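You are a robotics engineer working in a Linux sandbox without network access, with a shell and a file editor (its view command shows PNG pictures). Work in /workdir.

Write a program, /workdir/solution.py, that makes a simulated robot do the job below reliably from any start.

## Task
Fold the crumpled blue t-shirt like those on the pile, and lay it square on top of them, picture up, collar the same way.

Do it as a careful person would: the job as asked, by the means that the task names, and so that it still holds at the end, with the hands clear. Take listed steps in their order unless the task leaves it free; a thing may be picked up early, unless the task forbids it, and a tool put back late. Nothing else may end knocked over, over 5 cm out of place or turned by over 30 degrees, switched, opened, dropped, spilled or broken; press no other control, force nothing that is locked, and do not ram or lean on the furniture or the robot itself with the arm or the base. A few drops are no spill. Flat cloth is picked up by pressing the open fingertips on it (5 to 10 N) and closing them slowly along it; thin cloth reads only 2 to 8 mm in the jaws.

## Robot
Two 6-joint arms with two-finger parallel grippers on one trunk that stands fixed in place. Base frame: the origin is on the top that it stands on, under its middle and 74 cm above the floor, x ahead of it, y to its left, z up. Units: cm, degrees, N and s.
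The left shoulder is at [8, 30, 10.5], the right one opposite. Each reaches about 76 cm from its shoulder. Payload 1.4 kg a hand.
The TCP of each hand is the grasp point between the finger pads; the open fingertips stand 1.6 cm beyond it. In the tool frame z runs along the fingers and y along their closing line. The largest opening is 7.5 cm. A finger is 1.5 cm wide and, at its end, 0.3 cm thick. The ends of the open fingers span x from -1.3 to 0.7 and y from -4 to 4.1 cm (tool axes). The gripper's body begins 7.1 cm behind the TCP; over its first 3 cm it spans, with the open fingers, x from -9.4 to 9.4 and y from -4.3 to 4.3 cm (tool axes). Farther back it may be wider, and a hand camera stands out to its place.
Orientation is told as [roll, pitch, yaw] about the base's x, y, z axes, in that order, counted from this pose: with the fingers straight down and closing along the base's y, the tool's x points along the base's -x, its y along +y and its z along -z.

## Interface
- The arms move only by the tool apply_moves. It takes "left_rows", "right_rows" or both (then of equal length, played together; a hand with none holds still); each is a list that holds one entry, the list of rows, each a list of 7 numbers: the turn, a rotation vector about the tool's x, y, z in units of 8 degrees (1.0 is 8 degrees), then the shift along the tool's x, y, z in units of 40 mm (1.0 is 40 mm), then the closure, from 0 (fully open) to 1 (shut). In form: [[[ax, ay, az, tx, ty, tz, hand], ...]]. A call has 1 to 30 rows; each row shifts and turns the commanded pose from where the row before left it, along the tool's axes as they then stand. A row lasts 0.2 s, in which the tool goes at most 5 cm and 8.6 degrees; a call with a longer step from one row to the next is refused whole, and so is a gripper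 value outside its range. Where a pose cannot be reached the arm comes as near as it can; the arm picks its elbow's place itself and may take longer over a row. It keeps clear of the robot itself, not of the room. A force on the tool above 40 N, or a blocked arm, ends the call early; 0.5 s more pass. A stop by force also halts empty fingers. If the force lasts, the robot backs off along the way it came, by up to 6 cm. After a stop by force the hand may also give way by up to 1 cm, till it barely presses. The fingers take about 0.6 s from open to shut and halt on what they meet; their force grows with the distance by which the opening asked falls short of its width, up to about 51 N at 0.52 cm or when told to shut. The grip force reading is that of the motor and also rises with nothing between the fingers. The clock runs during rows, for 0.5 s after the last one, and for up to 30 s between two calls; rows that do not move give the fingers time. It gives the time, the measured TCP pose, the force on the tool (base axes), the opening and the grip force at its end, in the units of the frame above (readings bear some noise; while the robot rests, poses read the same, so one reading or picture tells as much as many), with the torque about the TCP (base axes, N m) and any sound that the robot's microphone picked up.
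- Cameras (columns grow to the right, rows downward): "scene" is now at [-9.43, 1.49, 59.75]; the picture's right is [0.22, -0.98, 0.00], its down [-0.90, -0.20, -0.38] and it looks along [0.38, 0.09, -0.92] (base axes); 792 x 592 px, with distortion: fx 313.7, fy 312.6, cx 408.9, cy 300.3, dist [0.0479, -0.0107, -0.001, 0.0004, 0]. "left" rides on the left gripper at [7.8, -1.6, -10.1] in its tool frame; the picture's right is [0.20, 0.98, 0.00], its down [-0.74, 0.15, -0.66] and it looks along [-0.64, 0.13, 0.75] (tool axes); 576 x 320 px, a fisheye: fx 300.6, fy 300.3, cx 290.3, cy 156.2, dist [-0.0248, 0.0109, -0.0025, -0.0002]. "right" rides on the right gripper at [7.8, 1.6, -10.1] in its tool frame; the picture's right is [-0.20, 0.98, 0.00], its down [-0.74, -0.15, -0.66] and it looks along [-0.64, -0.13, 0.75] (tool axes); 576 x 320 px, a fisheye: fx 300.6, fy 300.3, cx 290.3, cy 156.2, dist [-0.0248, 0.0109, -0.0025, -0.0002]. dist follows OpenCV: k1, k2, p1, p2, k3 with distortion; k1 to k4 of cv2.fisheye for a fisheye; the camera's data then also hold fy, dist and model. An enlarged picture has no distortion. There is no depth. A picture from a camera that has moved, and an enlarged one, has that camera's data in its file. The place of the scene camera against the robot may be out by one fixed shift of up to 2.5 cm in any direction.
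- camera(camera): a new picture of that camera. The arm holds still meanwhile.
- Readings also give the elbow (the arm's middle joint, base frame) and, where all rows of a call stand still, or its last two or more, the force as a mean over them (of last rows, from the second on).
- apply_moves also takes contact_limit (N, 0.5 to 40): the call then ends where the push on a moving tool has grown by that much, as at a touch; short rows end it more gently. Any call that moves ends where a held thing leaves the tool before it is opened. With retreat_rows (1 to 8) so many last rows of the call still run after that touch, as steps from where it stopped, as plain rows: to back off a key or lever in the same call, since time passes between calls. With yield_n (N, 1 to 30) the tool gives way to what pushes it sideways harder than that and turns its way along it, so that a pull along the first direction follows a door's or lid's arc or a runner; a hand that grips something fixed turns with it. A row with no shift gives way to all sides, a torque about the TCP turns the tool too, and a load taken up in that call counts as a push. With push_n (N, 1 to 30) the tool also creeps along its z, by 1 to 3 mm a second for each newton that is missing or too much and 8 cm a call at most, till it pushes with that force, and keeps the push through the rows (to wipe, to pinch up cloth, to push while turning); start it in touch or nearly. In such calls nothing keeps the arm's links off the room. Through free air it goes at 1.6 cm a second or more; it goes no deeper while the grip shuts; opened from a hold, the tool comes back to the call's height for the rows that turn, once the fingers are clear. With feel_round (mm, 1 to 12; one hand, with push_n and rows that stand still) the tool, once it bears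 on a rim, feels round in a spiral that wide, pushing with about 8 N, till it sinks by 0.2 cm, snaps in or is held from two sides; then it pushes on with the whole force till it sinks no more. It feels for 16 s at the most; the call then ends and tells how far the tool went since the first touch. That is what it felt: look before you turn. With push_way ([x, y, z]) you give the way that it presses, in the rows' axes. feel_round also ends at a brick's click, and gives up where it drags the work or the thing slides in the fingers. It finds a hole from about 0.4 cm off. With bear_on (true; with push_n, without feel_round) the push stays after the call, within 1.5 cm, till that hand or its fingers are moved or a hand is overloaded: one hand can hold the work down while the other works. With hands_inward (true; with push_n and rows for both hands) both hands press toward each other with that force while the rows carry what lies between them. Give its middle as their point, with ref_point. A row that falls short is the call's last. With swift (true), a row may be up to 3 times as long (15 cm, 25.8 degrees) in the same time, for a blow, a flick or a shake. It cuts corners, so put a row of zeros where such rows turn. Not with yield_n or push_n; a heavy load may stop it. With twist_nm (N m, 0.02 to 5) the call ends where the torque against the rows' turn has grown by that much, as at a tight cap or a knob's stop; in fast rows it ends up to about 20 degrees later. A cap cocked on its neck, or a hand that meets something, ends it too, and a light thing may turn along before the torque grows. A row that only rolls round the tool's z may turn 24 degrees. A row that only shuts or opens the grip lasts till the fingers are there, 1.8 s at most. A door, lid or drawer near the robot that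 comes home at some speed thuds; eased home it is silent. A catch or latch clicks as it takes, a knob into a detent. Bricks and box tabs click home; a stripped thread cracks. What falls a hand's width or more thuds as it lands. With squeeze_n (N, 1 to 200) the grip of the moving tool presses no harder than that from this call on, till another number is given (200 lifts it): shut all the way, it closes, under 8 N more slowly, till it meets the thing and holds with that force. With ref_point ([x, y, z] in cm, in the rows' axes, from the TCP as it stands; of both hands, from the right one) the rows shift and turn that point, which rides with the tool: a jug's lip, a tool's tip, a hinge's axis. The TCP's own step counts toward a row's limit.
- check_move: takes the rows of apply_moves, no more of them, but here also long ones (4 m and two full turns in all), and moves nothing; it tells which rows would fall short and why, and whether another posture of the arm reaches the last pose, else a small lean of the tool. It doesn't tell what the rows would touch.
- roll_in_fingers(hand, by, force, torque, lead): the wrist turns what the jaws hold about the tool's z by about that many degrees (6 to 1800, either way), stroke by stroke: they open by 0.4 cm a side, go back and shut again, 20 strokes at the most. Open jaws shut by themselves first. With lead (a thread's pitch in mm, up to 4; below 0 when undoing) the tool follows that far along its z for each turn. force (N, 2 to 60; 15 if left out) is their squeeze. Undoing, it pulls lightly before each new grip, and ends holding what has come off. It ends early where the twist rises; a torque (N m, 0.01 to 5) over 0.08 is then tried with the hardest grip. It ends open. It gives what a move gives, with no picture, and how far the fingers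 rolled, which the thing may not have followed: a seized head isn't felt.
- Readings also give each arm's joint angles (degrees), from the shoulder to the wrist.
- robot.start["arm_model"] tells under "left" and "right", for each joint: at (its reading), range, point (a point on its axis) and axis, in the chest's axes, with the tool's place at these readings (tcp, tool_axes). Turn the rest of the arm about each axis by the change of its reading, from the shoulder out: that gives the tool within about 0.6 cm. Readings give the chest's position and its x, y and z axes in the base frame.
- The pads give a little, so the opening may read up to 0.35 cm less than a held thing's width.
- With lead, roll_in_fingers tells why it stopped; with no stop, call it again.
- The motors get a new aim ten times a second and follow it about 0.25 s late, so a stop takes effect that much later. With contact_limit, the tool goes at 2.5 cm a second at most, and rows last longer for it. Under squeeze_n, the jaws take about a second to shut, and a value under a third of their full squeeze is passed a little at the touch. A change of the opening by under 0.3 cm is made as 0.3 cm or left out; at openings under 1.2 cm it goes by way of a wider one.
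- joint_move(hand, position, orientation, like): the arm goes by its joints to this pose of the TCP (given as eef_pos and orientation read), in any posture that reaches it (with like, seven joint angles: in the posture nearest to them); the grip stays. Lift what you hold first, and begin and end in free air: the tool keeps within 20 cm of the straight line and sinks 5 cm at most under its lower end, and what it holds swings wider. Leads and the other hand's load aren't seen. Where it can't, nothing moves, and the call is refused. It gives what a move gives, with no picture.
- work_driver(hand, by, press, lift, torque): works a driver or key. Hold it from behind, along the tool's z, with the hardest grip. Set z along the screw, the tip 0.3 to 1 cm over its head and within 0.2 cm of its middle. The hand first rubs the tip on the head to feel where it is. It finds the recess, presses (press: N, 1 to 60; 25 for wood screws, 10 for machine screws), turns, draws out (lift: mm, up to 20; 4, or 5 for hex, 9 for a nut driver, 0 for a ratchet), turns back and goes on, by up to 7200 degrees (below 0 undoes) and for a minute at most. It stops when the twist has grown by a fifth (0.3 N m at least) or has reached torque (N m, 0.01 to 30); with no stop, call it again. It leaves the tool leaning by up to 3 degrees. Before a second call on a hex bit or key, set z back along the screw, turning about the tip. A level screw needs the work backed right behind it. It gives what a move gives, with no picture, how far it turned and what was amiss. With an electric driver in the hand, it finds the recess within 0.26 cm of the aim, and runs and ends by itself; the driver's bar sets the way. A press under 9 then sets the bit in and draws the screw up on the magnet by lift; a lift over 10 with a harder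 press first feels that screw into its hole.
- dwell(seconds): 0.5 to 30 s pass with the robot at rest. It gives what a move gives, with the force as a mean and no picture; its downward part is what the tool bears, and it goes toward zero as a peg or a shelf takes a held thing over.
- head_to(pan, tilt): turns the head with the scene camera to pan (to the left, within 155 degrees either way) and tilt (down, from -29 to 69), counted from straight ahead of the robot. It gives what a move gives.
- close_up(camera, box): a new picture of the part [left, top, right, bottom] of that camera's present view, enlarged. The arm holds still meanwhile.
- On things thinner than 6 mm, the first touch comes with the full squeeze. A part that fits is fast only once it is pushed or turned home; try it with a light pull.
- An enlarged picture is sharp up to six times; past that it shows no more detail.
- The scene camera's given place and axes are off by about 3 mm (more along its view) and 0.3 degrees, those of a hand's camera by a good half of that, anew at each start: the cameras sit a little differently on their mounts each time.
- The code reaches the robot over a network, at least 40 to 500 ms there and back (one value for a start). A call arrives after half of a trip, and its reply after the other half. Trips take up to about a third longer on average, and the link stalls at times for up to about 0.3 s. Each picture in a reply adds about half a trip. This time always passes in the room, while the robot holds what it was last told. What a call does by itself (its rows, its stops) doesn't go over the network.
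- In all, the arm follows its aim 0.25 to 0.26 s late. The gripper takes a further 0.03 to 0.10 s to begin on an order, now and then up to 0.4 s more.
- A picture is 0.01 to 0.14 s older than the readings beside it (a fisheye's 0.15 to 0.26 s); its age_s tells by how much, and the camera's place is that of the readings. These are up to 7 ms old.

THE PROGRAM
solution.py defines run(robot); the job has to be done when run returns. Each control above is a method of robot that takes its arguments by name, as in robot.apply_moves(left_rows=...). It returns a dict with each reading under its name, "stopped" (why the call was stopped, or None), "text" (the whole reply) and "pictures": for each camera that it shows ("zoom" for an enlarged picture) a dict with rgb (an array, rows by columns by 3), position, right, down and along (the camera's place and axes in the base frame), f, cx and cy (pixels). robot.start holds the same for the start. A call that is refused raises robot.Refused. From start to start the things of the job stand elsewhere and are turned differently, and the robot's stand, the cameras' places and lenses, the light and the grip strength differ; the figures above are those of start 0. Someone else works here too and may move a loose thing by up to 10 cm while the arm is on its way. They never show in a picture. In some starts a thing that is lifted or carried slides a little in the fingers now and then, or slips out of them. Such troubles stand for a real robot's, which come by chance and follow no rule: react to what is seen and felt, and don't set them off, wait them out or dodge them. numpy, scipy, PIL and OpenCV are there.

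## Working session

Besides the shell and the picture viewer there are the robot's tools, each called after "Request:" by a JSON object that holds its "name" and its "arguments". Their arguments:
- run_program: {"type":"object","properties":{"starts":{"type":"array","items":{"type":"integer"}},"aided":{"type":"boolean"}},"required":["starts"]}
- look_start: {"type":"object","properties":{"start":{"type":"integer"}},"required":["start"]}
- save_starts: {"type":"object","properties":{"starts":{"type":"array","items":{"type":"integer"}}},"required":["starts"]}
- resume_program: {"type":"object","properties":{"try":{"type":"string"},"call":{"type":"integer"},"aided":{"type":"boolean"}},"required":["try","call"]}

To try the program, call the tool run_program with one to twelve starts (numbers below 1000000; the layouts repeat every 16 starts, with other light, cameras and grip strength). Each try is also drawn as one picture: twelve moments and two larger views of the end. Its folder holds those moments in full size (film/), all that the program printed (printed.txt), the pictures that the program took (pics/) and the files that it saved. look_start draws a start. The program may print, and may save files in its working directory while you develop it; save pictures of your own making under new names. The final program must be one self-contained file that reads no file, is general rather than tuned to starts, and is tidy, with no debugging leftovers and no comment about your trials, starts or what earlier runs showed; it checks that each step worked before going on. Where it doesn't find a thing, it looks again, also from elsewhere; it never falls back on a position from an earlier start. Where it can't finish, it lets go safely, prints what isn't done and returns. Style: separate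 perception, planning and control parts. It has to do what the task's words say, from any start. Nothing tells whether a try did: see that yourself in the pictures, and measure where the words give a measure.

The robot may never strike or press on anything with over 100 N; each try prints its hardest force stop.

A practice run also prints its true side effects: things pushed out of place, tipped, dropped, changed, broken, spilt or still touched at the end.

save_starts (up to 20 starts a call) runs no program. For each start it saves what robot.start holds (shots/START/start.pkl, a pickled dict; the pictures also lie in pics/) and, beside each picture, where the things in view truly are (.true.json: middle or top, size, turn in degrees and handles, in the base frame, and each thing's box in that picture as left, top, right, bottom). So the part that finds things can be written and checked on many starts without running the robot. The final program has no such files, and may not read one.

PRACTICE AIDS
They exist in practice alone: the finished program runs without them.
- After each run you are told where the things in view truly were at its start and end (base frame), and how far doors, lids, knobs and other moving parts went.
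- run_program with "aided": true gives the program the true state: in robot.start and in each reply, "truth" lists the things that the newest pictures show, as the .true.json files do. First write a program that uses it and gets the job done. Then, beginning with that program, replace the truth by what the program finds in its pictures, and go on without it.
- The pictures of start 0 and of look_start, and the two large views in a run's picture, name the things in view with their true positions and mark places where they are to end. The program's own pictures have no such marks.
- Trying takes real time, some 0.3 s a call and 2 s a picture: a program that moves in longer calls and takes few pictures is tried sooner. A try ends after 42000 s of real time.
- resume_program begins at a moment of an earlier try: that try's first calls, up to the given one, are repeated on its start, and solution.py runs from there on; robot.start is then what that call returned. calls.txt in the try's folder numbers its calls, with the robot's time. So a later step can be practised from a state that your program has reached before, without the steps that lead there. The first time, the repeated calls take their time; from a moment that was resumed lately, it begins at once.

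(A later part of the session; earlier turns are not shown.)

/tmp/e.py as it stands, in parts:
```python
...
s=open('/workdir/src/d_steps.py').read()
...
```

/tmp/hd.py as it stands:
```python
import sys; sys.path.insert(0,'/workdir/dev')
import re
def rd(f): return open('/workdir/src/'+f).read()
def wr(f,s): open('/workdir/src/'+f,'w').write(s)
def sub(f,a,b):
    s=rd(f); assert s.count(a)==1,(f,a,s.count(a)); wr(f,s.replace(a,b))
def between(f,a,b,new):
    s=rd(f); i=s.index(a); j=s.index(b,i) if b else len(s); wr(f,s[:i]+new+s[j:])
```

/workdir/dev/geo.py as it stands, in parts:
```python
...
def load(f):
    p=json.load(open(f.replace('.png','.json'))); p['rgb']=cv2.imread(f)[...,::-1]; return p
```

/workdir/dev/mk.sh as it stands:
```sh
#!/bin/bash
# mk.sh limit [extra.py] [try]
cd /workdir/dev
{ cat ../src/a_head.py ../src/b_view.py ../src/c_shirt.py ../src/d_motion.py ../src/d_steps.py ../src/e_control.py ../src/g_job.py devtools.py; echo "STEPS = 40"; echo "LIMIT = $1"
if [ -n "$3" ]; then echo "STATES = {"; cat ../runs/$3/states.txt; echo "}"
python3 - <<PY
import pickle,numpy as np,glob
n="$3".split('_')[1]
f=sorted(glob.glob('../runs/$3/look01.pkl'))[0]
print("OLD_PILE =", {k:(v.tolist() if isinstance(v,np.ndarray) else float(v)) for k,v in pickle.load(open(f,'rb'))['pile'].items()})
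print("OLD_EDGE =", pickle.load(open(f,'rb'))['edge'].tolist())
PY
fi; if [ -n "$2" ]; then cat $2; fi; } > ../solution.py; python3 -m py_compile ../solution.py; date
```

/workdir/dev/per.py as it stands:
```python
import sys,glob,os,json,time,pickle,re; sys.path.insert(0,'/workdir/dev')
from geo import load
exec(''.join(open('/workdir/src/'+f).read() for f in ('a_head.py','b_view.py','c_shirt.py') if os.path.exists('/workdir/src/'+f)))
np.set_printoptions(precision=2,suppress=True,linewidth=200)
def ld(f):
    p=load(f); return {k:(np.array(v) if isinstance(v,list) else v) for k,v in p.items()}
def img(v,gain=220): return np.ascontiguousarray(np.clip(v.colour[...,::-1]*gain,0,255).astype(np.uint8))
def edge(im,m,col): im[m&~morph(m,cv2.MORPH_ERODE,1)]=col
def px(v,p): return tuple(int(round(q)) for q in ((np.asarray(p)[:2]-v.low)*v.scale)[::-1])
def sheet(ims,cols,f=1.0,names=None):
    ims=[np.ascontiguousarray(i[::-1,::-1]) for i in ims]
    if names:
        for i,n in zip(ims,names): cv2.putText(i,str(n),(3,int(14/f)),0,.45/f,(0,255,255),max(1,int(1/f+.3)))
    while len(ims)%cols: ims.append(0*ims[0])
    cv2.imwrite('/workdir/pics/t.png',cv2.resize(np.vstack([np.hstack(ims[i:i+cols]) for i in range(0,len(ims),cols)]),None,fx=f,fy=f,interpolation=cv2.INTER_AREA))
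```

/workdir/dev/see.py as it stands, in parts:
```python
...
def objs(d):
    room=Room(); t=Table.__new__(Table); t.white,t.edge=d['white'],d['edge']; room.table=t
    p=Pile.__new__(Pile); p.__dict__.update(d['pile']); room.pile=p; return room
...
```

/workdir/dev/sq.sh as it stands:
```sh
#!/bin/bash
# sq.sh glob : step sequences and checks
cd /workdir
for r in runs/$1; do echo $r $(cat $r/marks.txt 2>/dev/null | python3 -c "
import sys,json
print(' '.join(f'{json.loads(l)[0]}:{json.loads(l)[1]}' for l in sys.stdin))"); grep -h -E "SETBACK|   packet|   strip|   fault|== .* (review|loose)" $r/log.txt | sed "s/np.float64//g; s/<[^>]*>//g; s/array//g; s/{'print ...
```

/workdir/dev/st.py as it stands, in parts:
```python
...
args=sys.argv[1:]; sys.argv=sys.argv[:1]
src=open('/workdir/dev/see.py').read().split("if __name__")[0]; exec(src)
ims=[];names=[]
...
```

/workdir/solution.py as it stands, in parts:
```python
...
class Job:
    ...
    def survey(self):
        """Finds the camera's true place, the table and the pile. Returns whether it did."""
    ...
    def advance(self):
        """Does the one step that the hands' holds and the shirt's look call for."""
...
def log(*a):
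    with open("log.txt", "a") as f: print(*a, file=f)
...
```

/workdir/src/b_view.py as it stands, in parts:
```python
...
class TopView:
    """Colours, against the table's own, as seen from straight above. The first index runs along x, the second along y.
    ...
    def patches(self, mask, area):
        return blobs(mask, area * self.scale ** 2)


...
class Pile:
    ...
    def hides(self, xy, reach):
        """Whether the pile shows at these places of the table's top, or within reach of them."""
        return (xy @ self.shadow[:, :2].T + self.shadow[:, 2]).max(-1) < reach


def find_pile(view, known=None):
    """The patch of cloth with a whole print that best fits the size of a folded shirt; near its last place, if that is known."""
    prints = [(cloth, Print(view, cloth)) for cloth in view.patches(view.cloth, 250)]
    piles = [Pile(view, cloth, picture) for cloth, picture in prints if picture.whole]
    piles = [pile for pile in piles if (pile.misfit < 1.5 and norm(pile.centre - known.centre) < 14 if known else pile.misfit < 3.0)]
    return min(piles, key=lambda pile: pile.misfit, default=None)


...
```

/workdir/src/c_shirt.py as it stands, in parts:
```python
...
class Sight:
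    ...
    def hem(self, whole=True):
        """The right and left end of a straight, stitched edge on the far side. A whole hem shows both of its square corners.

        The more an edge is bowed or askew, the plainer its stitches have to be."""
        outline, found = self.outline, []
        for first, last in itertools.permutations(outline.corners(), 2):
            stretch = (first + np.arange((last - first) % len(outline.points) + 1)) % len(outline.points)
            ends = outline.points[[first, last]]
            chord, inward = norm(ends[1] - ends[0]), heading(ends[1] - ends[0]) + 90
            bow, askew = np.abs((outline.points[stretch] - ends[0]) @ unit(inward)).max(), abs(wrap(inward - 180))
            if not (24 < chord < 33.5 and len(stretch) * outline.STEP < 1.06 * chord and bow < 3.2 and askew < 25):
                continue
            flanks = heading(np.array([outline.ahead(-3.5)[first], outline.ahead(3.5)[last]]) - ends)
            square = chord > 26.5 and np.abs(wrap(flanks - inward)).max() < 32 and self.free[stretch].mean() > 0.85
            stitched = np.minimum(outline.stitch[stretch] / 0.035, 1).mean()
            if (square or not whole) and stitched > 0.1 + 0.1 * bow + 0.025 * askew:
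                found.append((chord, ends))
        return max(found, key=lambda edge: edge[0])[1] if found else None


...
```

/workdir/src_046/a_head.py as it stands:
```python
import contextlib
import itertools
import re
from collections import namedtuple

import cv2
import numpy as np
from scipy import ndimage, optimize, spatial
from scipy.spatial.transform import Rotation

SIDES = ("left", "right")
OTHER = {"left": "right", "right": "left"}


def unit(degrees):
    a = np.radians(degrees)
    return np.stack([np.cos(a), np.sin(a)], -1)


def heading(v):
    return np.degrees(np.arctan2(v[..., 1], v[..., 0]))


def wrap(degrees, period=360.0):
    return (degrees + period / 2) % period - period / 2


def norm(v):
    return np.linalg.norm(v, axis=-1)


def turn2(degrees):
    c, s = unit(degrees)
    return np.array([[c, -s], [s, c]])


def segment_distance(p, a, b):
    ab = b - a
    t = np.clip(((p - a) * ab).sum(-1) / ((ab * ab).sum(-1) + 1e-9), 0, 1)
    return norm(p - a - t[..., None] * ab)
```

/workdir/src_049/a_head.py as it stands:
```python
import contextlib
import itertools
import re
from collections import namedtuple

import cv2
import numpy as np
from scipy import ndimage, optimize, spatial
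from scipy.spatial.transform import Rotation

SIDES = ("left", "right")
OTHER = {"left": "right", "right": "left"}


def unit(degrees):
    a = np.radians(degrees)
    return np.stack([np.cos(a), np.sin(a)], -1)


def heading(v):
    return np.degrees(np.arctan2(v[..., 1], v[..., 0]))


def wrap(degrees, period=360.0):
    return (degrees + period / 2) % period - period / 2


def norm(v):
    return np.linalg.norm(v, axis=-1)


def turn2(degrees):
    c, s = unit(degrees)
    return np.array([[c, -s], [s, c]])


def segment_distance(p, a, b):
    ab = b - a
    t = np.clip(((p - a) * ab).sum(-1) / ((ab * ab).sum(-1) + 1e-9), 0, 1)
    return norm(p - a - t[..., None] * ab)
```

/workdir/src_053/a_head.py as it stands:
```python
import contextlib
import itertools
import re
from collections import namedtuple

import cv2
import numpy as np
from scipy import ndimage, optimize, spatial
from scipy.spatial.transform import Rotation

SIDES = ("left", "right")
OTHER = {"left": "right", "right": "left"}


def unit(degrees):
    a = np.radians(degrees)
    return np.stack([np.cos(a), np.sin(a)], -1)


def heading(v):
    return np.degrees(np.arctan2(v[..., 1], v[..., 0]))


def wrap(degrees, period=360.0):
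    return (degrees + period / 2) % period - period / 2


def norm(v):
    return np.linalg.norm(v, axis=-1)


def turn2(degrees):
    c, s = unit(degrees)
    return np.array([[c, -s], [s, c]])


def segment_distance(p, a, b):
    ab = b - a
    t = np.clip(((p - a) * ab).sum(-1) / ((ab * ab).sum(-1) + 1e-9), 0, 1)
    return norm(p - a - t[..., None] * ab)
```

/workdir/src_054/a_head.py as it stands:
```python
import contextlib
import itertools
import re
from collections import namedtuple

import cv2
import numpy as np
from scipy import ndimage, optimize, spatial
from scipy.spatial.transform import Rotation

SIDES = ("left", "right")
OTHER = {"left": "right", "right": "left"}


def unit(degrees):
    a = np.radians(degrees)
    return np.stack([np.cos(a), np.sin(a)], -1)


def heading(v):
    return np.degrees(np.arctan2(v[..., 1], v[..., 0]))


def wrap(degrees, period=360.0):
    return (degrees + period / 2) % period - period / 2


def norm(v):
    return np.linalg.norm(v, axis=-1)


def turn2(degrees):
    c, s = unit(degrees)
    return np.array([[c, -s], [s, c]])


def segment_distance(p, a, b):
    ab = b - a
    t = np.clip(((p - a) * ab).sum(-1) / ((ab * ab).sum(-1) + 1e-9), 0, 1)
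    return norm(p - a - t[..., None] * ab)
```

```bash
cd /workdir && bash dev/mk.sh 600 && cat dev/see.py | head -60; bash dev/sq.sh '054_*' | cut -c1-260 | head -60
```

```text
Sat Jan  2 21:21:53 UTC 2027
# see.py cols scale  run_glob[:looks] ...   montage of looks with marks
exec(open('/workdir/dev/per.py').read())
def log(*a): pass
LOW,HIGH=np.array([2.,-38]),np.array([66.,46])
def objs(d):
    room=Room(); t=Table.__new__(Table); t.white,t.edge=d['white'],d['edge']; room.table=t
    p=Pile.__new__(Pile); p.__dict__.update(d['pile']); room.pile=p; return room
def sight_of(d):
    room=objs(d); pic,low,high=d['pics'][-1]
    v=TopView(pic,room.table,low,high,10,0.4)
    ps=v.patches(v.cloth&~room.pile.hides(v.xy,0.8),50)
    return Sight(v,ps[0],room),room
def marks(run):
    m={}
    if os.path.exists(run+'/marks.txt'):
        for l in open(run+'/marks.txt'):
            k,label,g=json.loads(l); m.setdefault(k,[]).append((label,g))
    return m
def tile(f,scale=5):
    d=pickle.load(open(f,'rb')); run=os.path.dirname(f); k=int(f[-6:-4]); s,room=sight_of(d)
    v=TopView(d['pics'][0][0],room.table,LOW,HIGH,scale,0.4); im=img(v)
    z=TopView(d['pics'][-1][0],room.table,LOW,HIGH,scale,0.4); lo,hi=d['pics'][-1][1:]
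    m=((v.xy>lo)&(v.xy<hi)).all(-1); im[m]=img(z)[m]
    im=np.ascontiguousarray((255*(im/255.)**0.7).astype(np.uint8))
    for p,st,fr in zip(s.outline.points[::2],s.outline.stitch[::2],s.free[::2]):
        if st>0.03: cv2.circle(im,px(v,p),1,(0,255,255),-1)
    t=d.get('truth')
    if t:
        for i,c in enumerate(t['own_corners']): cv2.circle(im,px(v,c),3,(0,0,255) if i<2 else (0,160,0),-1)
        cv2.circle(im,px(v,t['neck']),3,(255,255,255),-1)
    lab=''
    for label,g in marks(run).get(k,[]):
        lab+=' '+label
        for side,(x,y,yaw,*_) in g.items():
            col=(255,0,255) if side=='left' else (0,140,255); c=np.array([x,y]); u=unit(yaw+90)*1.8
            cv2.line(im,px(v,c-u),px(v,c+u),col,2); cv2.line(im,px(v,c),px(v,c+unit(yaw)*1.5),col,1)
    return im,f"{run.split('/')[-1].replace('_start','s')} #{k}{lab} t{d['t']:.0f}"
if __name__=='__main__':
    files=[]
    for a in sys.argv[3:]:
        pat,_,ks=a.partition(':')
        for run in sorted(glob.glob('/workdir/runs/'+pat),key=lambda r:[int(x) for x in re.findall(r'\d+',r)]):
            fs=sorted(glob.glob(run+'/look*.pkl'))
            if ks: fs=[fs[int(k)-(int(k)>0)] for k in ks.split(',') if len(fs)>=abs(int(k))]
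            files+=fs
    ts=[tile(f,float(sys.argv[2])) for f in files]
    sheet([t[0] for t in ts],int(sys.argv[1]),1.0,[t[1] for t in ts])
runs/054_start100 1:loose 2:tail 3:held 4:apex 5:heldhem 6:hem 7:tuck 8:tuck 9:strip 10:packet 11:review
== 1 loose t 5.6
   strip [ -7.9   8.7 -26.6  16.6   1.6]
   packet [-9. -5.] [10.5 17.3] 1.83 22.70 87.73
== 11 review {} t 314.3
   fault None over': (0.88), 'turn': (1.86), 'offset': ([-0.4, -0.3])} size': ([11.8,  7.8])}
runs/054_start104
SETBACK no edge of the shirt is in reach of the right hand
SETBACK no edge of the shirt is in reach of the right hand
SETBACK no edge of the shirt is in reach of the right hand
SETBACK no edge of the shirt is in reach of the right hand
SETBACK no edge of the shirt is in reach of the right hand
SETBACK no edge of the shirt is in reach of the right hand
SETBACK no edge of the shirt is in reach of the right hand
SETBACK no edge of the shirt is in reach of the right hand
runs/054_start105 1:loose 2:tail 3:held 4:apex 5:heldhem 6:hem 7:tuck 8:tuck 9:loose 10:tail 11:held 12:apex 13:held 14:apex 15:held 16:apex 17:heldhem 18:hem 19:loose 20:tail 21:held 22:apex 23:held 24:apex 25:held 26:tail 27:held 28:apex 29:held 30:apex 31:h
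== 1 loose t 4.9
   strip [ -7.5   9.4 -26.1  16.3   2.3]
== 9 loose t 198.2
== 19 loose t 385.5
runs/054_start112 1:loose 2:tail 3:held 4:apex 5:heldhem 6:hem 7:tuck 8:tuck 9:strip 10:packet 11:packet 12:loose 13:tail 14:tail 15:held 16:tail 17:held 18:tail 19:held 20:tail 21:held 22:tail 23:held 24:tail 25:held 26:apex 27:held 28:apex 29:held 30:apex 31
== 1 loose t 5.4
   strip [ -8.6   8.9 -26.6  16.9   0.9]
   packet [-9.3 -5.2] [11.1 18.1] 1.40 22.98 92.30
SETBACK the fingers missed some layers of the packet
   packet [-9.  -5.2] [10.8 18.1] 0.96 21.16 88.88
SETBACK the fingers missed some layers of the packet
== 12 loose t 271.1
runs/054_start45 1:loose 2:loose 3:tail 4:held 5:apex 6:heldhem 7:hem 8:tuck 9:tuck 10:strip 11:packet 12:review 12:off 13:tail 14:tail 15:held 16:apex 17:again 18:held 19:apex 20:heldhem 21:apex 22:held 23:tail 24:held 25:apex 26:heldhem 27:hem 28:tuck 28:end
== 1 loose t 96.2
SETBACK the fingers caught too many layers
== 2 loose t 115.2
SETBACK a pose was out of reach
   strip [ -8.9   7.6 -26.9  16.8   1.1]
   packet [-9.6 -5.6] [ 9.  17.6] 1.33 21.22 87.76
== 12 review {} t 400.1
   fault it is not flush with the pile's edges over': (1.41), 'turn': (4.27), 'offset': ([1.9, 0.6])} size': ([12.4,  7.7])}
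SETBACK a pose was out of reach
runs/054_start92 1:loose 2:loose 3:tail 4:held 5:apex 6:heldhem 7:hem 8:tuck 9:tuck 10:strip 11:packet 12:review 12:off 13:tail 14:held 15:apex 16:held 17:tail 18:held 19:tail 20:held 21:apex 22:held 23:apex 24:held 25:tail 26:again 27:held 28:apex 29:held 30:
== 1 loose t 4.3
SETBACK the fingers caught too many layers
== 2 loose t 22.1
   strip [ -8.8   8.1 -27.   16.7   1.5]
   packet [-10.1  -5.1] [10.3 17.1] 1.27 22.31 83.75
== 12 review {} t 281.0
   fault it lies askew over': (1.01), 'turn': (13.08), 'offset': ([1. , 1.2])} size': ([12.8,  7.4])}
runs/054_start94 1:loose 2:tail 3:heldhem 4:hem 5:tuck 6:tuck 7:strip 8:packet 9:review
== 1 loose t 4.7
   strip [ -9.4   8.6 -27.1  16.7   0.9]
   packet [-10.5  -6.2] [10.2 17.4] 0.89 22.30 85.63
== 9 review {} t 236.9
   fault None over': (0.82), 'turn': (5.70), 'offset': ([-0.4,  0.3])} size': ([12.1,  7.9])}
runs/054_start95 1:loose 2:tail 3:held 4:apex 5:heldhem 6:hem 7:tuck 8:tuck 9:strip 10:packet 11:review 11:off 12:tail 13:tail 14:tail 15:held 16:apex 17:held 18:apex 19:heldhem 20:hem 21:tuck 22:tuck 23:strip 24:packet 25:review
== 1 loose t 4.2
   strip [ -8.3   8.9 -27.   16.5   1.5]
   packet [-9.2 -4.9] [10.4 17.7] 1.59 22.54 82.45
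== 11 review {} t 233.4
   fault it is not flush with the pile's edges over': (2.47), 'turn': (-0.74), 'offset': ([ 0.2, -1.3])} size': ([12.2,  7.9])}
   strip [ -8.3   8.1 -26.6  16.7   1.7]
   packet [-9.4 -5.1] [10.  17.7] 0.83 20.70 90.47
```

```bash
cd /workdir && grep -n -A22 "def hem" src_054/c_shirt.py | head -30; cat > /tmp/t11.py <<'E'
import pickle,numpy as np
H=pickle.load(open('/tmp/hems.pkl','rb'))
print(len(H))
for r in H:
    run,k,label,chord,ratio,bow,askew,fl,free,st,_,err=r
    geo=24<chord<33.5 and ratio<1.06 and bow<3.2 and abs(askew)<25
    if not geo: continue
    m=st-(0.1+0.1*bow+0.025*abs(askew))
    if (err<4 and m<0.06) or (err>=4 and m>-0.2): print(run,k,label,'ch %.1f bow %.1f ask %.0f fl %.0f st %.2f err %.1f m %.2f'%(chord,bow,askew,fl,st,err,m))
E
python3 /tmp/t11.py
```

```text
71:    def hem(self, whole=True):
72-        """The right and left end of a straight, stitched edge on the far side. A whole hem shows both of its square corners."""
73-        outline, found = self.outline, []
74-        for first, last in itertools.permutations(outline.corners(), 2):
75-            stretch = (first + np.arange((last - first) % len(outline.points) + 1)) % len(outline.points)
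76-            ends = outline.points[[first, last]]
77-            chord, inward = norm(ends[1] - ends[0]), heading(ends[1] - ends[0]) + 90
78-            bow = np.abs((outline.points[stretch] - ends[0]) @ unit(inward)).max()
79-            if not (24 < chord < 33.5 and len(stretch) * outline.STEP < 1.055 * chord and bow < 2.6 and abs(wrap(inward - 180)) < 25):
80-                continue
81-            flanks = heading(np.array([outline.ahead(-3.5)[first], outline.ahead(3.5)[last]]) - ends)
82-            square = chord > 27.5 and np.abs(wrap(flanks - inward)).max() < 30 and self.free[stretch].all()
83-            if (square or not whole) and np.minimum(outline.stitch[stretch] / 0.035, 1).mean() > 0.25:
84-                found.append((chord, ends))
85-        return max(found, key=lambda edge: edge[0])[1] if found else None
86-
87-
88-class Figure:
89-    """A shirt that lies face up, measured in the frame of its print: across (toward the orange stripe) and toward the collar."""
90-
91-    def __init__(self, sight):
92-        self.sight, self.origin, self.up = sight, sight.print.centre, sight.print.up
93-        self.near = self.far = None
376
039_start16 5 heldhem ch 28.8 bow 1.9 ask -6 fl 16 st 0.36 err 1.6 m -0.08
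039_start16 6 hem ch 28.8 bow 1.9 ask -5 fl 14 st 0.35 err 1.6 m -0.07
039_start22 8 again ch 28.7 bow 2.1 ask -17 fl 14 st 0.62 err 21.2 m -0.13
040_start36 17 again ch 26.8 bow 1.2 ask -16 fl 52 st 0.59 err 27.0 m -0.02
040_start37 14 again ch 32.0 bow 1.7 ask 13 fl 10 st 0.69 err 31.9 m 0.09
040_start39 14 heldhem ch 32.2 bow 2.1 ask 1 fl 22 st 0.62 err 31.9 m 0.28
053_start83 3 heldhem ch 28.4 bow 1.7 ask -23 fl 18 st 0.83 err 1.1 m -0.01
053_start83 4 hem ch 29.9 bow 1.7 ask -22 fl 6 st 0.84 err 1.1 m 0.02
053_start83 9 apex ch 27.5 bow 1.5 ask 23 fl 49 st 0.68 err 25.8 m -0.16
053_start83 14 heldhem ch 27.1 bow 1.0 ask 16 fl 12 st 0.60 err 16.9 m -0.01
053_start84 14 again ch 26.4 bow 1.2 ask 4 fl 43 st 0.59 err 26.4 m 0.27
053_start91 3 heldhem ch 30.2 bow 2.6 ask -2 fl 20 st 0.41 err 1.0 m -0.00
053_start91 4 apex ch 30.2 bow 2.6 ask -2 fl 21 st 0.45 err 0.9 m 0.03
054_start45 17 again ch 25.3 bow 0.6 ask -1 fl 24 st 0.72 err 25.4 m 0.53
054_start96 11 again ch 31.3 bow 1.4 ask 9 fl 22 st 0.81 err 31.4 m 0.35
054_start96 27 apex ch 26.8 bow 2.7 ask -18 fl 17 st 0.87 err 2.3 m 0.06
```

```bash
cd /workdir && cat > /tmp/t11.py <<'E'
import pickle,numpy as np
H=pickle.load(open('/tmp/hems.pkl','rb'))
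for r in H:
    run,k,label,chord,ratio,bow,askew,fl,free,st,_,err=r
    geo=24<chord<33.5 and ratio<1.06 and bow<3.2 and abs(askew)<25
    if not geo: continue
    m=st-max(0.25,0.14*bow,0.033*abs(askew))
    if (err<4 and m<0.08) or (err>=4 and m>-0.1): print(run,k,label,'ch %.1f bow %.1f ask %.0f fl %.0f st %.2f err %.1f m %.2f'%(chord,bow,askew,fl,st,err,m))
E
python3 /tmp/t11.py
cat > /tmp/t4.py <<'E'
import sys
sys.argv=['x']
src=open('/workdir/dev/see.py').read().split("if __name__")[0]
exec(src)
import glob
d=pickle.load(open('/workdir/runs/054_start104/look01.pkl','rb'))
room=objs(d); pic,low,high=d['pics'][0]
v=TopView(pic,room.table,low,high,5,0.0)
for p in v.patches(v.cloth&~room.pile.hides(v.xy,0.8),50): print(p.sum()/25, v.xy[p].mean(0))
print(d['truth']['corners'], find_pile(v).centre)
worst=0
for f in sorted(glob.glob('/workdir/runs/05[34]*/look0[1-9].pkl')):
    d=pickle.load(open(f,'rb'))
    if '104' in f or len(d['pics'])<2: continue
    room=objs(d); pic,low,high=d['pics'][0]
    if high[0]-low[0]<80: continue
    v=TopView(pic,room.table,low,high,5,0.0)
    p=find_pile(v,room.pile); ps=v.patches(v.cloth&~room.pile.hides(v.xy,0.8),50)
    if not ps: print(f,'none', p is None); continue
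    lo,hi=v.xy[ps[0]].min(0)-3,v.xy[ps[0]].max(0)+3
    e=max(np.abs(lo-d['pics'][1][1]).max(),np.abs(hi-d['pics'][1][2]).max())
    if e>0.5 or (p is not None and norm(p.centre-room.pile.centre)>0.2): print(f,round(e,1),p and norm(p.centre-room.pile.centre))
E
time python3 /tmp/t4.py | head -40
```

```text
039_start22 8 again ch 28.7 bow 2.1 ask -17 fl 14 st 0.62 err 21.2 m 0.04
040_start36 17 again ch 26.8 bow 1.2 ask -16 fl 52 st 0.59 err 27.0 m 0.07
040_start37 14 again ch 32.0 bow 1.7 ask 13 fl 10 st 0.69 err 31.9 m 0.25
040_start39 14 heldhem ch 32.2 bow 2.1 ask 1 fl 22 st 0.62 err 31.9 m 0.32
053_start83 9 apex ch 27.5 bow 1.5 ask 23 fl 49 st 0.68 err 25.8 m -0.10
053_start83 14 heldhem ch 27.1 bow 1.0 ask 16 fl 12 st 0.60 err 16.9 m 0.06
053_start84 14 again ch 26.4 bow 1.2 ask 4 fl 43 st 0.59 err 26.4 m 0.34
053_start84 16 apex ch 28.1 bow 3.1 ask 20 fl 14 st 0.63 err 28.0 m -0.03
053_start91 3 heldhem ch 30.2 bow 2.6 ask -2 fl 20 st 0.41 err 1.0 m 0.04
054_start45 17 again ch 25.3 bow 0.6 ask -1 fl 24 st 0.72 err 25.4 m 0.47
054_start96 11 again ch 31.3 bow 1.4 ask 9 fl 22 st 0.81 err 31.4 m 0.52
339.64 [34.24  6.09]
[[30.3, 18.2, 0.2], [23.9, -1.8, 2.7], [33.2, -6.2, 1.2], [41.3, 12.9, 1.2]] [53.8  32.18]
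/workdir/runs/053_start87/look09.pkl 22.8 1.1078252564692534
/workdir/runs/054_start94/look09.pkl 22.3 1.5123385082373721
real	0m25.984s
user	0m22.574s
sys	0m2.337s
```

```bash
cd /workdir && python3 - <<'E'
exec(open('/tmp/hd.py').read())
sub('c_shirt.py',"stitched > 0.1 + 0.1 * bow + 0.025 * askew","stitched > max(0.25, 0.14 * bow, 0.033 * askew)")
E
bash dev/mk.sh 600; cat dev/mock.py | head -50; cat > dev/m4.py <<'E'
# m4.py layout stage run:looks  -> mock one undo step
import sys,os,runpy,pickle,numpy as np,glob,time
sys.path.insert(0,'/workdir/dev'); import mock
os.makedirs('/tmp/mock',exist_ok=True); os.chdir('/tmp/mock'); os.system('rm -f *')
g=runpy.run_path('/workdir/solution.py'); n=int(sys.argv[1])
class M(mock.Mock):
    def close_up(s,camera,box):
        return dict(s.r,pictures={'zoom':s.pics.pop(0)})
r=M(n,[]); r.pics=[]
def L(run,k): return [dict(p[0]) for p in pickle.load(open(f'/workdir/runs/{run}/look{k:02d}.pkl','rb'))['pics']]
looks=[a.split(':') for a in sys.argv[3:]]
r.pics=[L(looks[0][0],1)[0]]+[p for run,ks in looks for k in ks.split(',') for p in L(run,int(k))]
job=g['Job'](r); job.eye.calibrate=lambda:True; g['restore'](job); job.survey()
job.stage=sys.argv[2]; job.misses=5
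if job.stage=='stacked': g['Stacked'].fault=lambda s,m:'forced'
try:
    while job.stage!='over' and r.pics: t=time.time(); job.advance(); print('cpu',round(time.time()-t,1),job.stage)
finally: os.system("grep -v '   H' log.txt | sed 's/ e\\[[^]]*\\]//g; s/ F[-0-9.]*//g; s/array//g' | cut -c1-190")
E
python3 dev/m4.py 0 strip 054_start96:9 2>&1 | tail -30
```

```text
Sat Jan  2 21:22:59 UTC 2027
import pickle,sys,os,runpy,copy,glob,json,numpy as np
sys.path.insert(0,'/workdir/dev'); from geo import load
from scipy.spatial.transform import Rotation as Rot
R0=np.diag([-1.,1,-1])
class Refused(Exception): pass
class Mock:
    Refused=Refused
    def __init__(s,n,files):
        s.start=pickle.load(open(f'/workdir/shots/{n}/start.pkl','rb')); s.start['t']=0
        s.r=dict(s.start); s.files=files; s.k=0; s.wide=load(f'/workdir/shots/{n}/pics/000_scene.png')
        s.p={k:np.array(s.r[k+'_eef_pos']) for k in('left','right')}; s.R={k:Rot.from_euler('xyz',s.r[k+'_orientation'],degrees=True).as_matrix()@R0 for k in s.p}
    def apply_moves(s,**kw):
        s.r=dict(s.r); s.r['text']=''
        for k in s.p:
            if k+'_rows' in kw:
                rows=kw[k+'_rows'][0]; assert 1<=len(rows)<=30; f=3 if kw.get('swift') else 1
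                for r in rows:
                    assert np.linalg.norm(r[:3])*8<8.6*f and np.linalg.norm(r[3:6])*4<5*f and 0<=r[6]<=1,(k,r)
                    s.p[k]=s.p[k]+s.R[k]@np.array(r[3:6])*4; s.R[k]=s.R[k]@Rot.from_rotvec(np.array(r[:3])*8,degrees=True).as_matrix()
                s.r[k+'_eef_pos']=list(s.p[k]); s.r[k+'_orientation']=list(Rot.from_matrix(s.R[k]@R0).as_euler('xyz',degrees=True)); s.r[k+'_gripper_width']=round(max(.3,7.5*(1-r[6])),2)
        s.r['t']=round(s.r['t']+.2*len(rows)+.8,1); return s.r
    def joint_move(s,hand,position,orientation):
        R=Rot.from_euler('xyz',orientation,degrees=True).as_matrix()@R0
        assert np.abs(s.p[hand]-position).max()<.05 and np.abs(R-s.R[hand]).max()<.01,(s.p[hand],position,R,s.R[hand]); return s.r
    def head_to(s,**k): return s.r
    def check_move(s,**k): return dict(s.r,text="every row is in reach")
    def dwell(s,**k): return s.r
    def camera(s,camera): return dict(s.r,pictures={camera:s.wide})
    def close_up(s,camera,box):
        f=s.files[min(s.k//2,len(s.files)-1)]; s.k+=1
        return dict(s.r,pictures={'zoom':load(f)})
if __name__=='__main__':
    files=[f'/workdir/runs/025_start{sys.argv[1]}/pics/005_zoom.png']+[os.path.abspath(f) for f in sys.argv[2:]]
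    os.makedirs('/tmp/mock',exist_ok=True); os.chdir('/tmp/mock'); os.system('rm -f *')
    g=runpy.run_path('/workdir/solution.py')
    try: g['run'](Mock(int(sys.argv[1]),files))
    finally: os.system("grep -v '   H' log.txt | sed 's/ e\\[[^]]*\\]//g; s/ F[-0-9.]*//g' | cut -c1-170")
[park>move] t=2.4 w=0 | l [24.9 34.7 20.5] a[14 20  0] w4.0 | r [ 25.5 -30.   20.5] a[ 0 20  0] w4.0 
[survey>park] t=2.4 w=0 | l [24.9 34.7 20.5] a[14 20  0] w4.0 | r [ 25.5 -30.   20.5] a[ 0 20  0] w4.0 
[survey>park] t=2.4 w=0 | l [24.9 34.7 20.5] a[14 20  0] w4.0 | r [ 25.5 -30.   20.5] a[ 0 20  0] w4.0 
   pile [42.9 21.6] 135.01030453725735 4.2 0.38891067098025434
   strip [ -9.    7.3 -25.5  16.7   2.5]
== 1 reopen {'right': (([ 14.7, -17.8]), ([ 81.1, -20. ,   0. ])), 'left': (([14. , 18.6]), ([-105.9,    0. ,    0. ]))} t 2.4
[press_and_close>move] t=7.2 w=1 | l [14.  18.6  2.7] a[-107    0    0] w4.0 | r [ 14.7 -17.8   2.7] a[ 81 -20   0] w4.0 
[pinch>press_and_close] t=10.0 w=1 | l [14.  18.6 -0.6] a[-107    0    0] w0.3 | r [ 14.7 -17.8  -0.6] a[ 81 -20   0] w0.3 
[tuck>move] t=15.2 w=1 | l [44.  18.7 37. ] a[-110   -1   43] w0.3 | r [ 44.  -17.7  37. ] a[ 83   8 -46] w0.3 
[tuck>move] t=21.4 w=2 | l [14.  19.1  1.2] a[-117    0    7] w0.3 | r [ 14.  -18.1   1.2] a[ 73 -17 -20] w0.3 
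[let_go>release] t=22.8 w=2 | l [14.  19.1  1.6] a[-117    0    7] w3.5 | r [ 14.  -18.1   1.6] a[ 73 -17 -20] w3.5 
[park>move] t=27.8 w=2 | l [24.9 34.7 20.5] a[14 20  0] w4.0 | r [ 25.5 -30.   20.5] a[ 0 20  0] w4.0 
cpu 1.8 one side
```

```bash
cd /workdir && python3 dev/m4.py 9 strip 054_start105:9 2>&1 | tail -9; echo; python3 dev/m4.py 0 packet 054_start112:11,2 2>&1 | tail -14; echo; python3 dev/m4.py 12 stacked 054_start92:12,3 2>&1 | tail -14 | cut -c1-200; python3 dev/m4.py 15 stacked 054_start95:11,2 2>&1 | tail -12 | cut -c1-200
```

```text
   strip [ -7.5   9.4 -26.1  16.3   2.3]
== 1 reopen {'right': (([ 17.5, -15.2]), ([78.8,  0. ,  0. ])), 'left': (([18.3, 21.4]), ([-108.2,    0. ,    0. ]))} t 2.4
[press_and_close>move] t=7.2 w=1 | l [18.3 21.4  2.7] a[-108    0    0] w4.0 | r [ 17.5 -15.2   2.6] a[79  0  0] w4.0 
[pinch>press_and_close] t=10.0 w=1 | l [18.3 21.4 -0.6] a[-108    0    0] w0.3 | r [ 17.5 -15.2  -0.7] a[79  0  0] w0.3 
[tuck>move] t=15.2 w=1 | l [47.9 21.2 37. ] a[-115   -9   42] w0.3 | r [ 46.  -15.4  37. ] a[ 80   9 -48] w0.3 
[tuck>move] t=21.4 w=1 | l [18.  23.2  1.2] a[-104  -10    8] w0.3 | r [ 16.  -14.2   1.2] a[ 77   0 -20] w0.3 
[release>move] t=23.2 w=1 | l [16.5 23.2  1.6] a[-106  -17    5] w3.5 | r [ 14.5 -14.1   1.6] a[ 77   0 -20] w3.5 
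[park>move] t=28.0 w=2 | l [24.9 34.7 20.5] a[14 21  0] w4.0 | r [ 25.5 -30.   20.5] a[ 0 20  0] w4.0 
cpu 1.3 one side

   pile [43.  21.4] 135.0077898539521 4.2 0.4721379616595889
== 1 peel {'left': (([17.9, -1.9]), ([-87.9,   0. ,   0. ]))} t 2.4
[press_and_close>move] t=6.6 w=0 | l [17.9 -1.9  2.4] a[-88   0   0] w3.5 | r [ 25.5 -30.   20.5] a[ 0 20  0] w4.0 
[pinch>press_and_close] t=9.4 w=0 | l [17.9 -1.9 -0.9] a[-88   0   0] w0.3 | r [ 25.5 -30.   20.5] a[ 0 20  0] w4.0 
[trail>move] t=14.4 w=1 | l [ 19.  -15.5  51.5] a[-64  86 -10] w0.3 | r [ 25.5 -30.   20.5] a[ 0 20  0] w4.0 
[trail>move] t=19.4 w=1 | l [18.  22.5  2.1] a[-80  19  -1] w0.3 | r [ 25.5 -30.   20.5] a[ 0 20  0] w4.0 
== 2 near {'right': (([ 20.8, -19.4]), ([83.6,  0. ,  0. ]))} t 19.4
[press_and_close>move] t=23.2 w=1 | l [18.  22.5  2.1] a[-80  19  -1] w0.3 | r [ 20.8 -19.4   2.6] a[84  0  0] w3.2 
[pinch>press_and_close] t=26.0 w=1 | l [18.  22.5  2.1] a[-80  19  -1] w0.3 | r [ 20.8 -19.4  -0.7] a[84  0  0] w0.3 
[tuck>move] t=31.2 w=2 | l [47.5 28.5 37. ] a[-112  -16   39] w0.3 | r [ 47.5 -13.5  37. ] a[ 81  10 -50] w0.3 
[tuck>move] t=37.4 w=3 | l [17.5 28.9  1.2] a[-84 -26   2] w0.3 | r [ 17.5 -13.9   1.2] a[ 80   1 -20] w0.3 
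[release>move] t=39.2 w=3 | l [16.  28.9  1.6] a[-78 -27  -5] w3.5 | r [ 16.  -13.9   1.6] a[ 80   1 -20] w3.5 
[park>move] t=43.8 w=3 | l [24.9 34.7 20.5] a[14 22  1] w4.0 | r [ 25.5 -30.   20.5] a[ 0 20  0] w4.0 
cpu 3.1 opened

           ~~~~~~~~~^^
  File "/workdir/solution.py", line 1324, in look
    view = TopView(self.eye.shoot(low, high), self.room.table, low, high, 10, 0.4)
                   ~~~~~~~~~~~~~~^^^^^^^^^^^
  File "/workdir/solution.py", line 1660, in spy
    job.last = getattr(job, 'last', [])[-1:] + [(shoot(low, high), low, high)]; return job.last[-1][0]
                                                 ~~~~~^^^^^^^^^^^
  File "/workdir/solution.py", line 1240, in shoot
    picture = self.robot.close_up(camera="scene", box=[int(v) for v in box])["pictures"]["zoom"]
              ~~~~~~~~~~~~~~~~~~~^^^^^^^^^^^^^^^^^^^^^^^^^^^^^^^^^^^^^^^^^^^
  File "/workdir/dev/m4.py", line 8, in close_up
    return dict(s.r,pictures={'zoom':s.pics.pop(0)})
                                     ~~~~~~~~~~^^^
IndexError: pop from empty list
    view = TopView(self.eye.shoot(low, high), self.room.table, low, high, 10, 0.4)
                   ~~~~~~~~~~~~~~^^^^^^^^^^^
  File "/workdir/solution.py", line 1660, in spy
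    job.last = getattr(job, 'last', [])[-1:] + [(shoot(low, high), low, high)]; return job.last[-1][0]
                                                 ~~~~~^^^^^^^^^^^
  File "/workdir/solution.py", line 1240, in shoot
    picture = self.robot.close_up(camera="scene", box=[int(v) for v in box])["pictures"]["zoom"]
              ~~~~~~~~~~~~~~~~~~~^^^^^^^^^^^^^^^^^^^^^^^^^^^^^^^^^^^^^^^^^^^
  File "/workdir/dev/m4.py", line 8, in close_up
    return dict(s.r,pictures={'zoom':s.pics.pop(0)})
                                     ~~~~~~~~~~^^^
IndexError: pop from empty list
```

```bash
cd /workdir && sed -i "s/^if job.stage=='stacked'.*/if job.stage=='stacked': g['Stacked'].fault=lambda s,m:'forced'; g['Job'].review.__globals__['inspect']=lambda j:None/" dev/m4.py && python3 dev/m4.py 12 stacked 054_start92:12,3 2>&1 | grep -v fault | tail -12 | cut -c1-200; python3 dev/m4.py 15 stacked 054_start95:11,2 2>&1 | grep -v fault| tail -12 | cut -c1-200; bash dev/mk.sh -1
```

```text
[press_and_close>move] t=5.4 w=0 | l [45.  31.   6.5] a[-36   1   0] w3.5 | r [ 25.5 -30.   20.5] a[ 0 20  0] w4.0 
[pinch>press_and_close] t=8.2 w=0 | l [45.  31.   3.2] a[-36   0   0] w0.3 | r [ 25.5 -30.   20.5] a[ 0 20  0] w4.0 
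[trail>move] t=13.8 w=1 | l [ 19.  -16.5  51.5] a[-66  87  -6] w0.3 | r [ 25.5 -30.   20.5] a[ 0 20  0] w4.0 
[trail>move] t=18.8 w=1 | l [18.  21.5  2.1] a[-82  25  -1] w0.3 | r [ 25.5 -30.   20.5] a[ 0 20  0] w4.0 
== 2 near {'right': (([ 21.7, -19.1]), ([78.9,  0. ,  0. ]))} t 18.8
[press_and_close>move] t=22.4 w=1 | l [18.  21.5  2.1] a[-82  25  -1] w0.3 | r [ 21.7 -19.1   2.6] a[79  0  0] w3.2 
[pinch>press_and_close] t=25.2 w=1 | l [18.  21.5  2.1] a[-82  25  -1] w0.3 | r [ 21.7 -19.1  -0.7] a[79  0  0] w0.3 
[tuck>move] t=30.4 w=2 | l [49.5 26.3 37. ] a[-112  -11   42] w0.3 | r [ 47.4 -14.4  37. ] a[ 80  10 -50] w0.3 
[tuck>move] t=36.8 w=2 | l [19.6 28.2  1.2] a[-94 -24   8] w0.3 | r [ 17.4 -13.3   1.2] a[ 77   0 -20] w0.3 
[release>move] t=38.6 w=2 | l [18.1 28.3  1.6] a[-87 -25   4] w3.5 | r [ 15.9 -13.2   1.6] a[ 77   0 -20] w3.5 
[park>move] t=43.0 w=2 | l [24.9 34.7 20.5] a[14 20  0] w4.0 | r [ 25.5 -30.   20.5] a[ 0 20  0] w4.0 
cpu 2.2 opened
[press_and_close>move] t=5.6 w=0 | l [39.6 23.9  6.6] a[-48   0   0] w3.5 | r [ 25.5 -30.   20.5] a[ 0 20  0] w4.0 
[pinch>press_and_close] t=8.4 w=0 | l [39.6 23.9  3.3] a[-48   0   0] w0.3 | r [ 25.5 -30.   20.5] a[ 0 20  0] w4.0 
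[trail>move] t=13.6 w=1 | l [ 19.  -15.5  51.5] a[-64  86  -9] w0.3 | r [ 25.5 -30.   20.5] a[ 0 20  0] w4.0 
[trail>move] t=18.6 w=1 | l [18.  22.5  2.1] a[-80  19  -1] w0.3 | r [ 25.5 -30.   20.5] a[ 0 20  0] w4.0 
== 2 near {'right': (([ 22.6, -18.6]), ([76.7,  0. ,  0. ]))} t 18.6
[press_and_close>move] t=22.2 w=1 | l [18.  22.5  2.1] a[-80  19  -1] w0.3 | r [ 22.6 -18.6   2.6] a[77  0  0] w3.2 
[pinch>press_and_close] t=25.0 w=1 | l [18.  22.5  2.1] a[-80  19  -1] w0.3 | r [ 22.6 -18.6  -0.7] a[77  0  0] w0.3 
[tuck>move] t=30.2 w=2 | l [46. 22. 37.] a[-113   -8   42] w0.3 | r [ 43.9 -19.2  37. ] a[ 80   8 -46] w0.3 
[tuck>move] t=36.4 w=2 | l [16.1 24.   1.2] a[-105  -21    2] w0.3 | r [ 13.9 -18.1   1.2] a[ 71 -15 -20] w0.3 
[release>move] t=38.2 w=2 | l [14.6 24.1  1.6] a[-106  -25   -4] w3.5 | r [ 12.4 -18.    1.6] a[ 71 -15 -20] w3.5 
[park>move] t=43.0 w=2 | l [24.9 34.7 20.5] a[14 22  1] w4.0 | r [ 25.5 -30.   20.5] a[ 0 21  0] w4.0 
cpu 2.0 opened
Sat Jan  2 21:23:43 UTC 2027
```

Request:
{"name": "run_program", "arguments": {"starts": [101,106,114,102,104,128,103,108,130,112], "aided": true}}

```text
start 101: the program ran to its end; ended at 6 s after 8 calls; force stops 0; side effects: none; picture: runs/055_start101/film.png
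truly, at the start (base frame, cm): blue t-shirt middle [27.2, 3.4, 2.4], its own corners (two of the hem, then the upper outer ends) [[26.1, 0.6, 0.1], [28.3, 1.7, 0.1], [28.2, 8.8, 0.1], [32.9, -2.6, 0.7]], the middle of its top edge [22.3, 6.9, 1.0], 24% lying open; folded blue t-shirt middle [46.2, 25.2, 3.1], turned 46.0 degrees; folded blue t-shirt middle [46.9, 25.7, 1.0], turned 44.0 degrees
truly, at the end (base frame, cm): blue t-shirt middle [27.2, 3.4, 2.4], its own corners (two of the hem, then the upper outer ends) [[26.1, 0.6, 0.1], [28.3, 1.7, 0.1], [28.2, 8.8, 0.1], [32.9, -2.6, 0.7]], the middle of its top edge [22.3, 6.9, 1.0], 24% lying open; folded blue t-shirt middle [46.2, 25.2, 3.1], turned 46.0 degrees; folded blue t-shirt middle [46.9, 25.7, 1.0], turned 44.0 degrees
Not done: the shirt is not folded and on the pile.

start 106: the program ran to its end; ended at 6 s after 8 calls; force stops 0; side effects: none; picture: runs/055_start106/film.png
truly, at the start (base frame, cm): blue t-shirt middle [30.0, 9.1, 2.4], its own corners (two of the hem, then the upper outer ends) [[28.1, 6.7, 0.1], [30.6, 7.1, 0.1], [32.6, 13.9, 0.1], [33.6, 1.6, 0.7]], the middle of its top edge [26.4, 13.9, 1.0], 23% lying open; folded blue t-shirt middle [53.3, 32.3, 3.1], turned 46.0 degrees; folded blue t-shirt middle [54.0, 32.8, 1.0], turned 44.0 degrees
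truly, at the end (base frame, cm): blue t-shirt middle [30.0, 9.1, 2.4], its own corners (two of the hem, then the upper outer ends) [[28.1, 6.7, 0.1], [30.6, 7.1, 0.1], [32.6, 13.9, 0.1], [33.6, 1.6, 0.7]], the middle of its top edge [26.4, 13.9, 1.0], 23% lying open; folded blue t-shirt middle [53.3, 32.3, 3.1], turned 46.0 degrees; folded blue t-shirt middle [54.0, 32.8, 1.0], turned 44.0 degrees
Not done: the shirt is not folded and on the pile.

start 114: the program ran to its end; ended at 6 s after 8 calls; force stops 0; side effects: none; picture: runs/055_start114/film.png
truly, at the start (base frame, cm): blue t-shirt middle [15.9, -4.8, 2.4], its own corners (two of the hem, then the upper outer ends) [[14.4, -7.5, 0.1], [16.8, -6.7, 0.1], [17.5, 0.4, 0.1], [20.7, -11.5, 0.7]], the middle of its top edge [11.5, -0.7, 1.0], 23% lying open; folded blue t-shirt middle [42.7, 21.7, 3.1], turned 46.0 degrees; folded blue t-shirt middle [43.3, 22.2, 1.0], turned 44.0 degrees
truly, at the end (base frame, cm): blue t-shirt middle [15.9, -4.8, 2.4], its own corners (two of the hem, then the upper outer ends) [[14.4, -7.5, 0.1], [16.8, -6.7, 0.1], [17.5, 0.4, 0.1], [20.7, -11.5, 0.7]], the middle of its top edge [11.5, -0.7, 1.0], 23% lying open; folded blue t-shirt middle [42.7, 21.7, 3.1], turned 46.0 degrees; folded blue t-shirt middle [43.3, 22.2, 1.0], turned 44.0 degrees
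Not done: the shirt is not folded and on the pile.

start 102: the program ran to its end; ended at 7 s after 8 calls; force stops 0; side effects: none; picture: runs/055_start102/film.png
truly, at the start (base frame, cm): blue t-shirt middle [19.8, -5.7, 2.4], its own corners (two of the hem, then the upper outer ends) [[17.8, -8.0, 0.1], [20.3, -7.7, 0.1], [22.6, -1.0, 0.1], [23.0, -13.3, 0.7]], the middle of its top edge [16.4, -0.7, 1.0], 24% lying open; folded blue t-shirt middle [46.2, 25.2, 3.1], turned 46.0 degrees; folded blue t-shirt middle [46.9, 25.7, 1.0], turned 44.0 degrees
truly, at the end (base frame, cm): blue t-shirt middle [19.8, -5.7, 2.4], its own corners (two of the hem, then the upper outer ends) [[17.8, -8.0, 0.1], [20.3, -7.7, 0.1], [22.6, -1.0, 0.1], [23.0, -13.3, 0.7]], the middle of its top edge [16.4, -0.7, 1.0], 24% lying open; folded blue t-shirt middle [46.2, 25.2, 3.1], turned 46.0 degrees; folded blue t-shirt middle [46.9, 25.7, 1.0], turned 44.0 degrees
Not done: the shirt is not folded and on the pile.

start 104: the program ran to its end; ended at 7 s after 8 calls; force stops 0; side effects: none; picture: runs/055_start104/film.png
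truly, at the start (base frame, cm): blue t-shirt middle [32.6, 6.7, 2.4], its own corners (two of the hem, then the upper outer ends) [[31.2, 4.1, 0.1], [33.6, 4.9, 0.1], [34.2, 11.9, 0.1], [37.5, 0.1, 0.7]], the middle of its top edge [28.2, 10.8, 1.0], 23% lying open; folded blue t-shirt middle [53.3, 32.3, 3.1], turned 46.0 degrees; folded blue t-shirt middle [54.0, 32.8, 1.0], turned 44.0 degrees
truly, at the end (base frame, cm): blue t-shirt middle [32.6, 6.7, 2.4], its own corners (two of the hem, then the upper outer ends) [[31.2, 4.1, 0.1], [33.6, 4.9, 0.1], [34.2, 11.9, 0.1], [37.5, 0.1, 0.7]], the middle of its top edge [28.2, 10.8, 1.0], 23% lying open; folded blue t-shirt middle [53.3, 32.3, 3.1], turned 46.0 degrees; folded blue t-shirt middle [54.0, 32.8, 1.0], turned 44.0 degrees
Not done: the shirt is not folded and on the pile.

start 128: the program ran to its end; ended at 9 s after 8 calls; force stops 0; side effects: none; picture: runs/055_start128/film.png
truly, at the start (base frame, cm): blue t-shirt middle [20.4, -3.6, 2.4], its own corners (two of the hem, then the upper outer ends) [[18.2, -5.6, 0.1], [20.7, -5.6, 0.1], [23.6, 0.8, 0.1], [22.9, -11.4, 0.7]], the middle of its top edge [17.5, 1.7, 1.0], 23% lying open; folded blue t-shirt middle [42.7, 21.7, 3.1], turned 46.0 degrees; folded blue t-shirt middle [43.3, 22.2, 1.0], turned 44.0 degrees
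truly, at the end (base frame, cm): blue t-shirt middle [20.4, -3.6, 2.4], its own corners (two of the hem, then the upper outer ends) [[18.2, -5.6, 0.1], [20.7, -5.6, 0.1], [23.6, 0.8, 0.1], [22.9, -11.4, 0.7]], the middle of its top edge [17.5, 1.7, 1.0], 23% lying open; folded blue t-shirt middle [42.7, 21.7, 3.1], turned 46.0 degrees; folded blue t-shirt middle [43.3, 22.2, 1.0], turned 44.0 degrees
Not done: the shirt is not folded and on the pile.

start 103: the program ran to its end; ended at 6 s after 8 calls; force stops 0; side effects: none; picture: runs/055_start103/film.png
truly, at the start (base frame, cm): blue t-shirt middle [22.9, -8.0, 2.4], its own corners (two of the hem, then the upper outer ends) [[21.1, -10.5, 0.1], [23.5, -10.0, 0.1], [25.2, -3.1, 0.1], [26.8, -15.3, 0.7]], the middle of its top edge [19.0, -3.4, 1.0], 23% lying open; folded blue t-shirt middle [46.2, 25.2, 3.1], turned 46.0 degrees; folded blue t-shirt middle [46.9, 25.7, 1.0], turned 44.0 degrees
truly, at the end (base frame, cm): blue t-shirt middle [22.9, -8.0, 2.4], its own corners (two of the hem, then the upper outer ends) [[21.1, -10.5, 0.1], [23.5, -10.0, 0.1], [25.2, -3.1, 0.1], [26.8, -15.3, 0.7]], the middle of its top edge [19.0, -3.4, 1.0], 23% lying open; folded blue t-shirt middle [46.2, 25.2, 3.1], turned 46.0 degrees; folded blue t-shirt middle [46.9, 25.7, 1.0], turned 44.0 degrees
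Not done: the shirt is not folded and on the pile.

start 108: the program ran to its end; ended at 9 s after 8 calls; force stops 0; side effects: none; picture: runs/055_start108/film.png
truly, at the start (base frame, cm): blue t-shirt middle [30.0, 8.8, 2.4], its own corners (two of the hem, then the upper outer ends) [[27.6, 7.0, 0.1], [30.0, 6.7, 0.1], [33.6, 12.9, 0.1], [31.7, 0.8, 0.7]], the middle of its top edge [27.6, 14.4, 1.0], 23% lying open; folded blue t-shirt middle [53.3, 32.3, 3.1], turned 46.0 degrees; folded blue t-shirt middle [54.0, 32.8, 1.0], turned 44.0 degrees
truly, at the end (base frame, cm): blue t-shirt middle [30.0, 8.8, 2.4], its own corners (two of the hem, then the upper outer ends) [[27.6, 7.0, 0.1], [30.0, 6.7, 0.1], [33.6, 12.9, 0.1], [31.7, 0.8, 0.7]], the middle of its top edge [27.6, 14.4, 1.0], 23% lying open; folded blue t-shirt middle [53.3, 32.3, 3.1], turned 46.0 degrees; folded blue t-shirt middle [54.0, 32.8, 1.0], turned 44.0 degrees
Not done: the shirt is not folded and on the pile.

start 130: the program ran to its end; ended at 6 s after 8 calls; force stops 0; side effects: none; picture: runs/055_start130/film.png
truly, at the start (base frame, cm): blue t-shirt middle [15.9, -4.8, 2.4], its own corners (two of the hem, then the upper outer ends) [[14.4, -7.5, 0.1], [16.8, -6.7, 0.1], [17.5, 0.4, 0.1], [20.7, -11.5, 0.7]], the middle of its top edge [11.5, -0.7, 1.0], 23% lying open; folded blue t-shirt middle [42.7, 21.7, 3.1], turned 46.0 degrees; folded blue t-shirt middle [43.3, 22.2, 1.0], turned 44.0 degrees
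truly, at the end (base frame, cm): blue t-shirt middle [15.9, -4.8, 2.4], its own corners (two of the hem, then the upper outer ends) [[14.4, -7.5, 0.1], [16.8, -6.7, 0.1], [17.5, 0.4, 0.1], [20.7, -11.5, 0.7]], the middle of its top edge [11.5, -0.7, 1.0], 23% lying open; folded blue t-shirt middle [42.7, 21.7, 3.1], turned 46.0 degrees; folded blue t-shirt middle [43.3, 22.2, 1.0], turned 44.0 degrees
Not done: the shirt is not folded and on the pile.

start 112: the program ran to its end; ended at 9 s after 8 calls; force stops 0; side effects: none; picture: runs/055_start112/film.png
truly, at the start (base frame, cm): blue t-shirt middle [20.4, -3.6, 2.4], its own corners (two of the hem, then the upper outer ends) [[18.2, -5.6, 0.1], [20.7, -5.6, 0.1], [23.6, 0.8, 0.1], [22.9, -11.4, 0.7]], the middle of its top edge [17.5, 1.7, 1.0], 23% lying open; folded blue t-shirt middle [42.7, 21.7, 3.1], turned 46.0 degrees; folded blue t-shirt middle [43.3, 22.2, 1.0], turned 44.0 degrees
truly, at the end (base frame, cm): blue t-shirt middle [20.4, -3.6, 2.4], its own corners (two of the hem, then the upper outer ends) [[18.2, -5.6, 0.1], [20.7, -5.6, 0.1], [23.6, 0.8, 0.1], [22.9, -11.4, 0.7]], the middle of its top edge [17.5, 1.7, 1.0], 23% lying open; folded blue t-shirt middle [42.7, 21.7, 3.1], turned 46.0 degrees; folded blue t-shirt middle [43.3, 22.2, 1.0], turned 44.0 degrees
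Not done: the shirt is not folded and on the pile.
```

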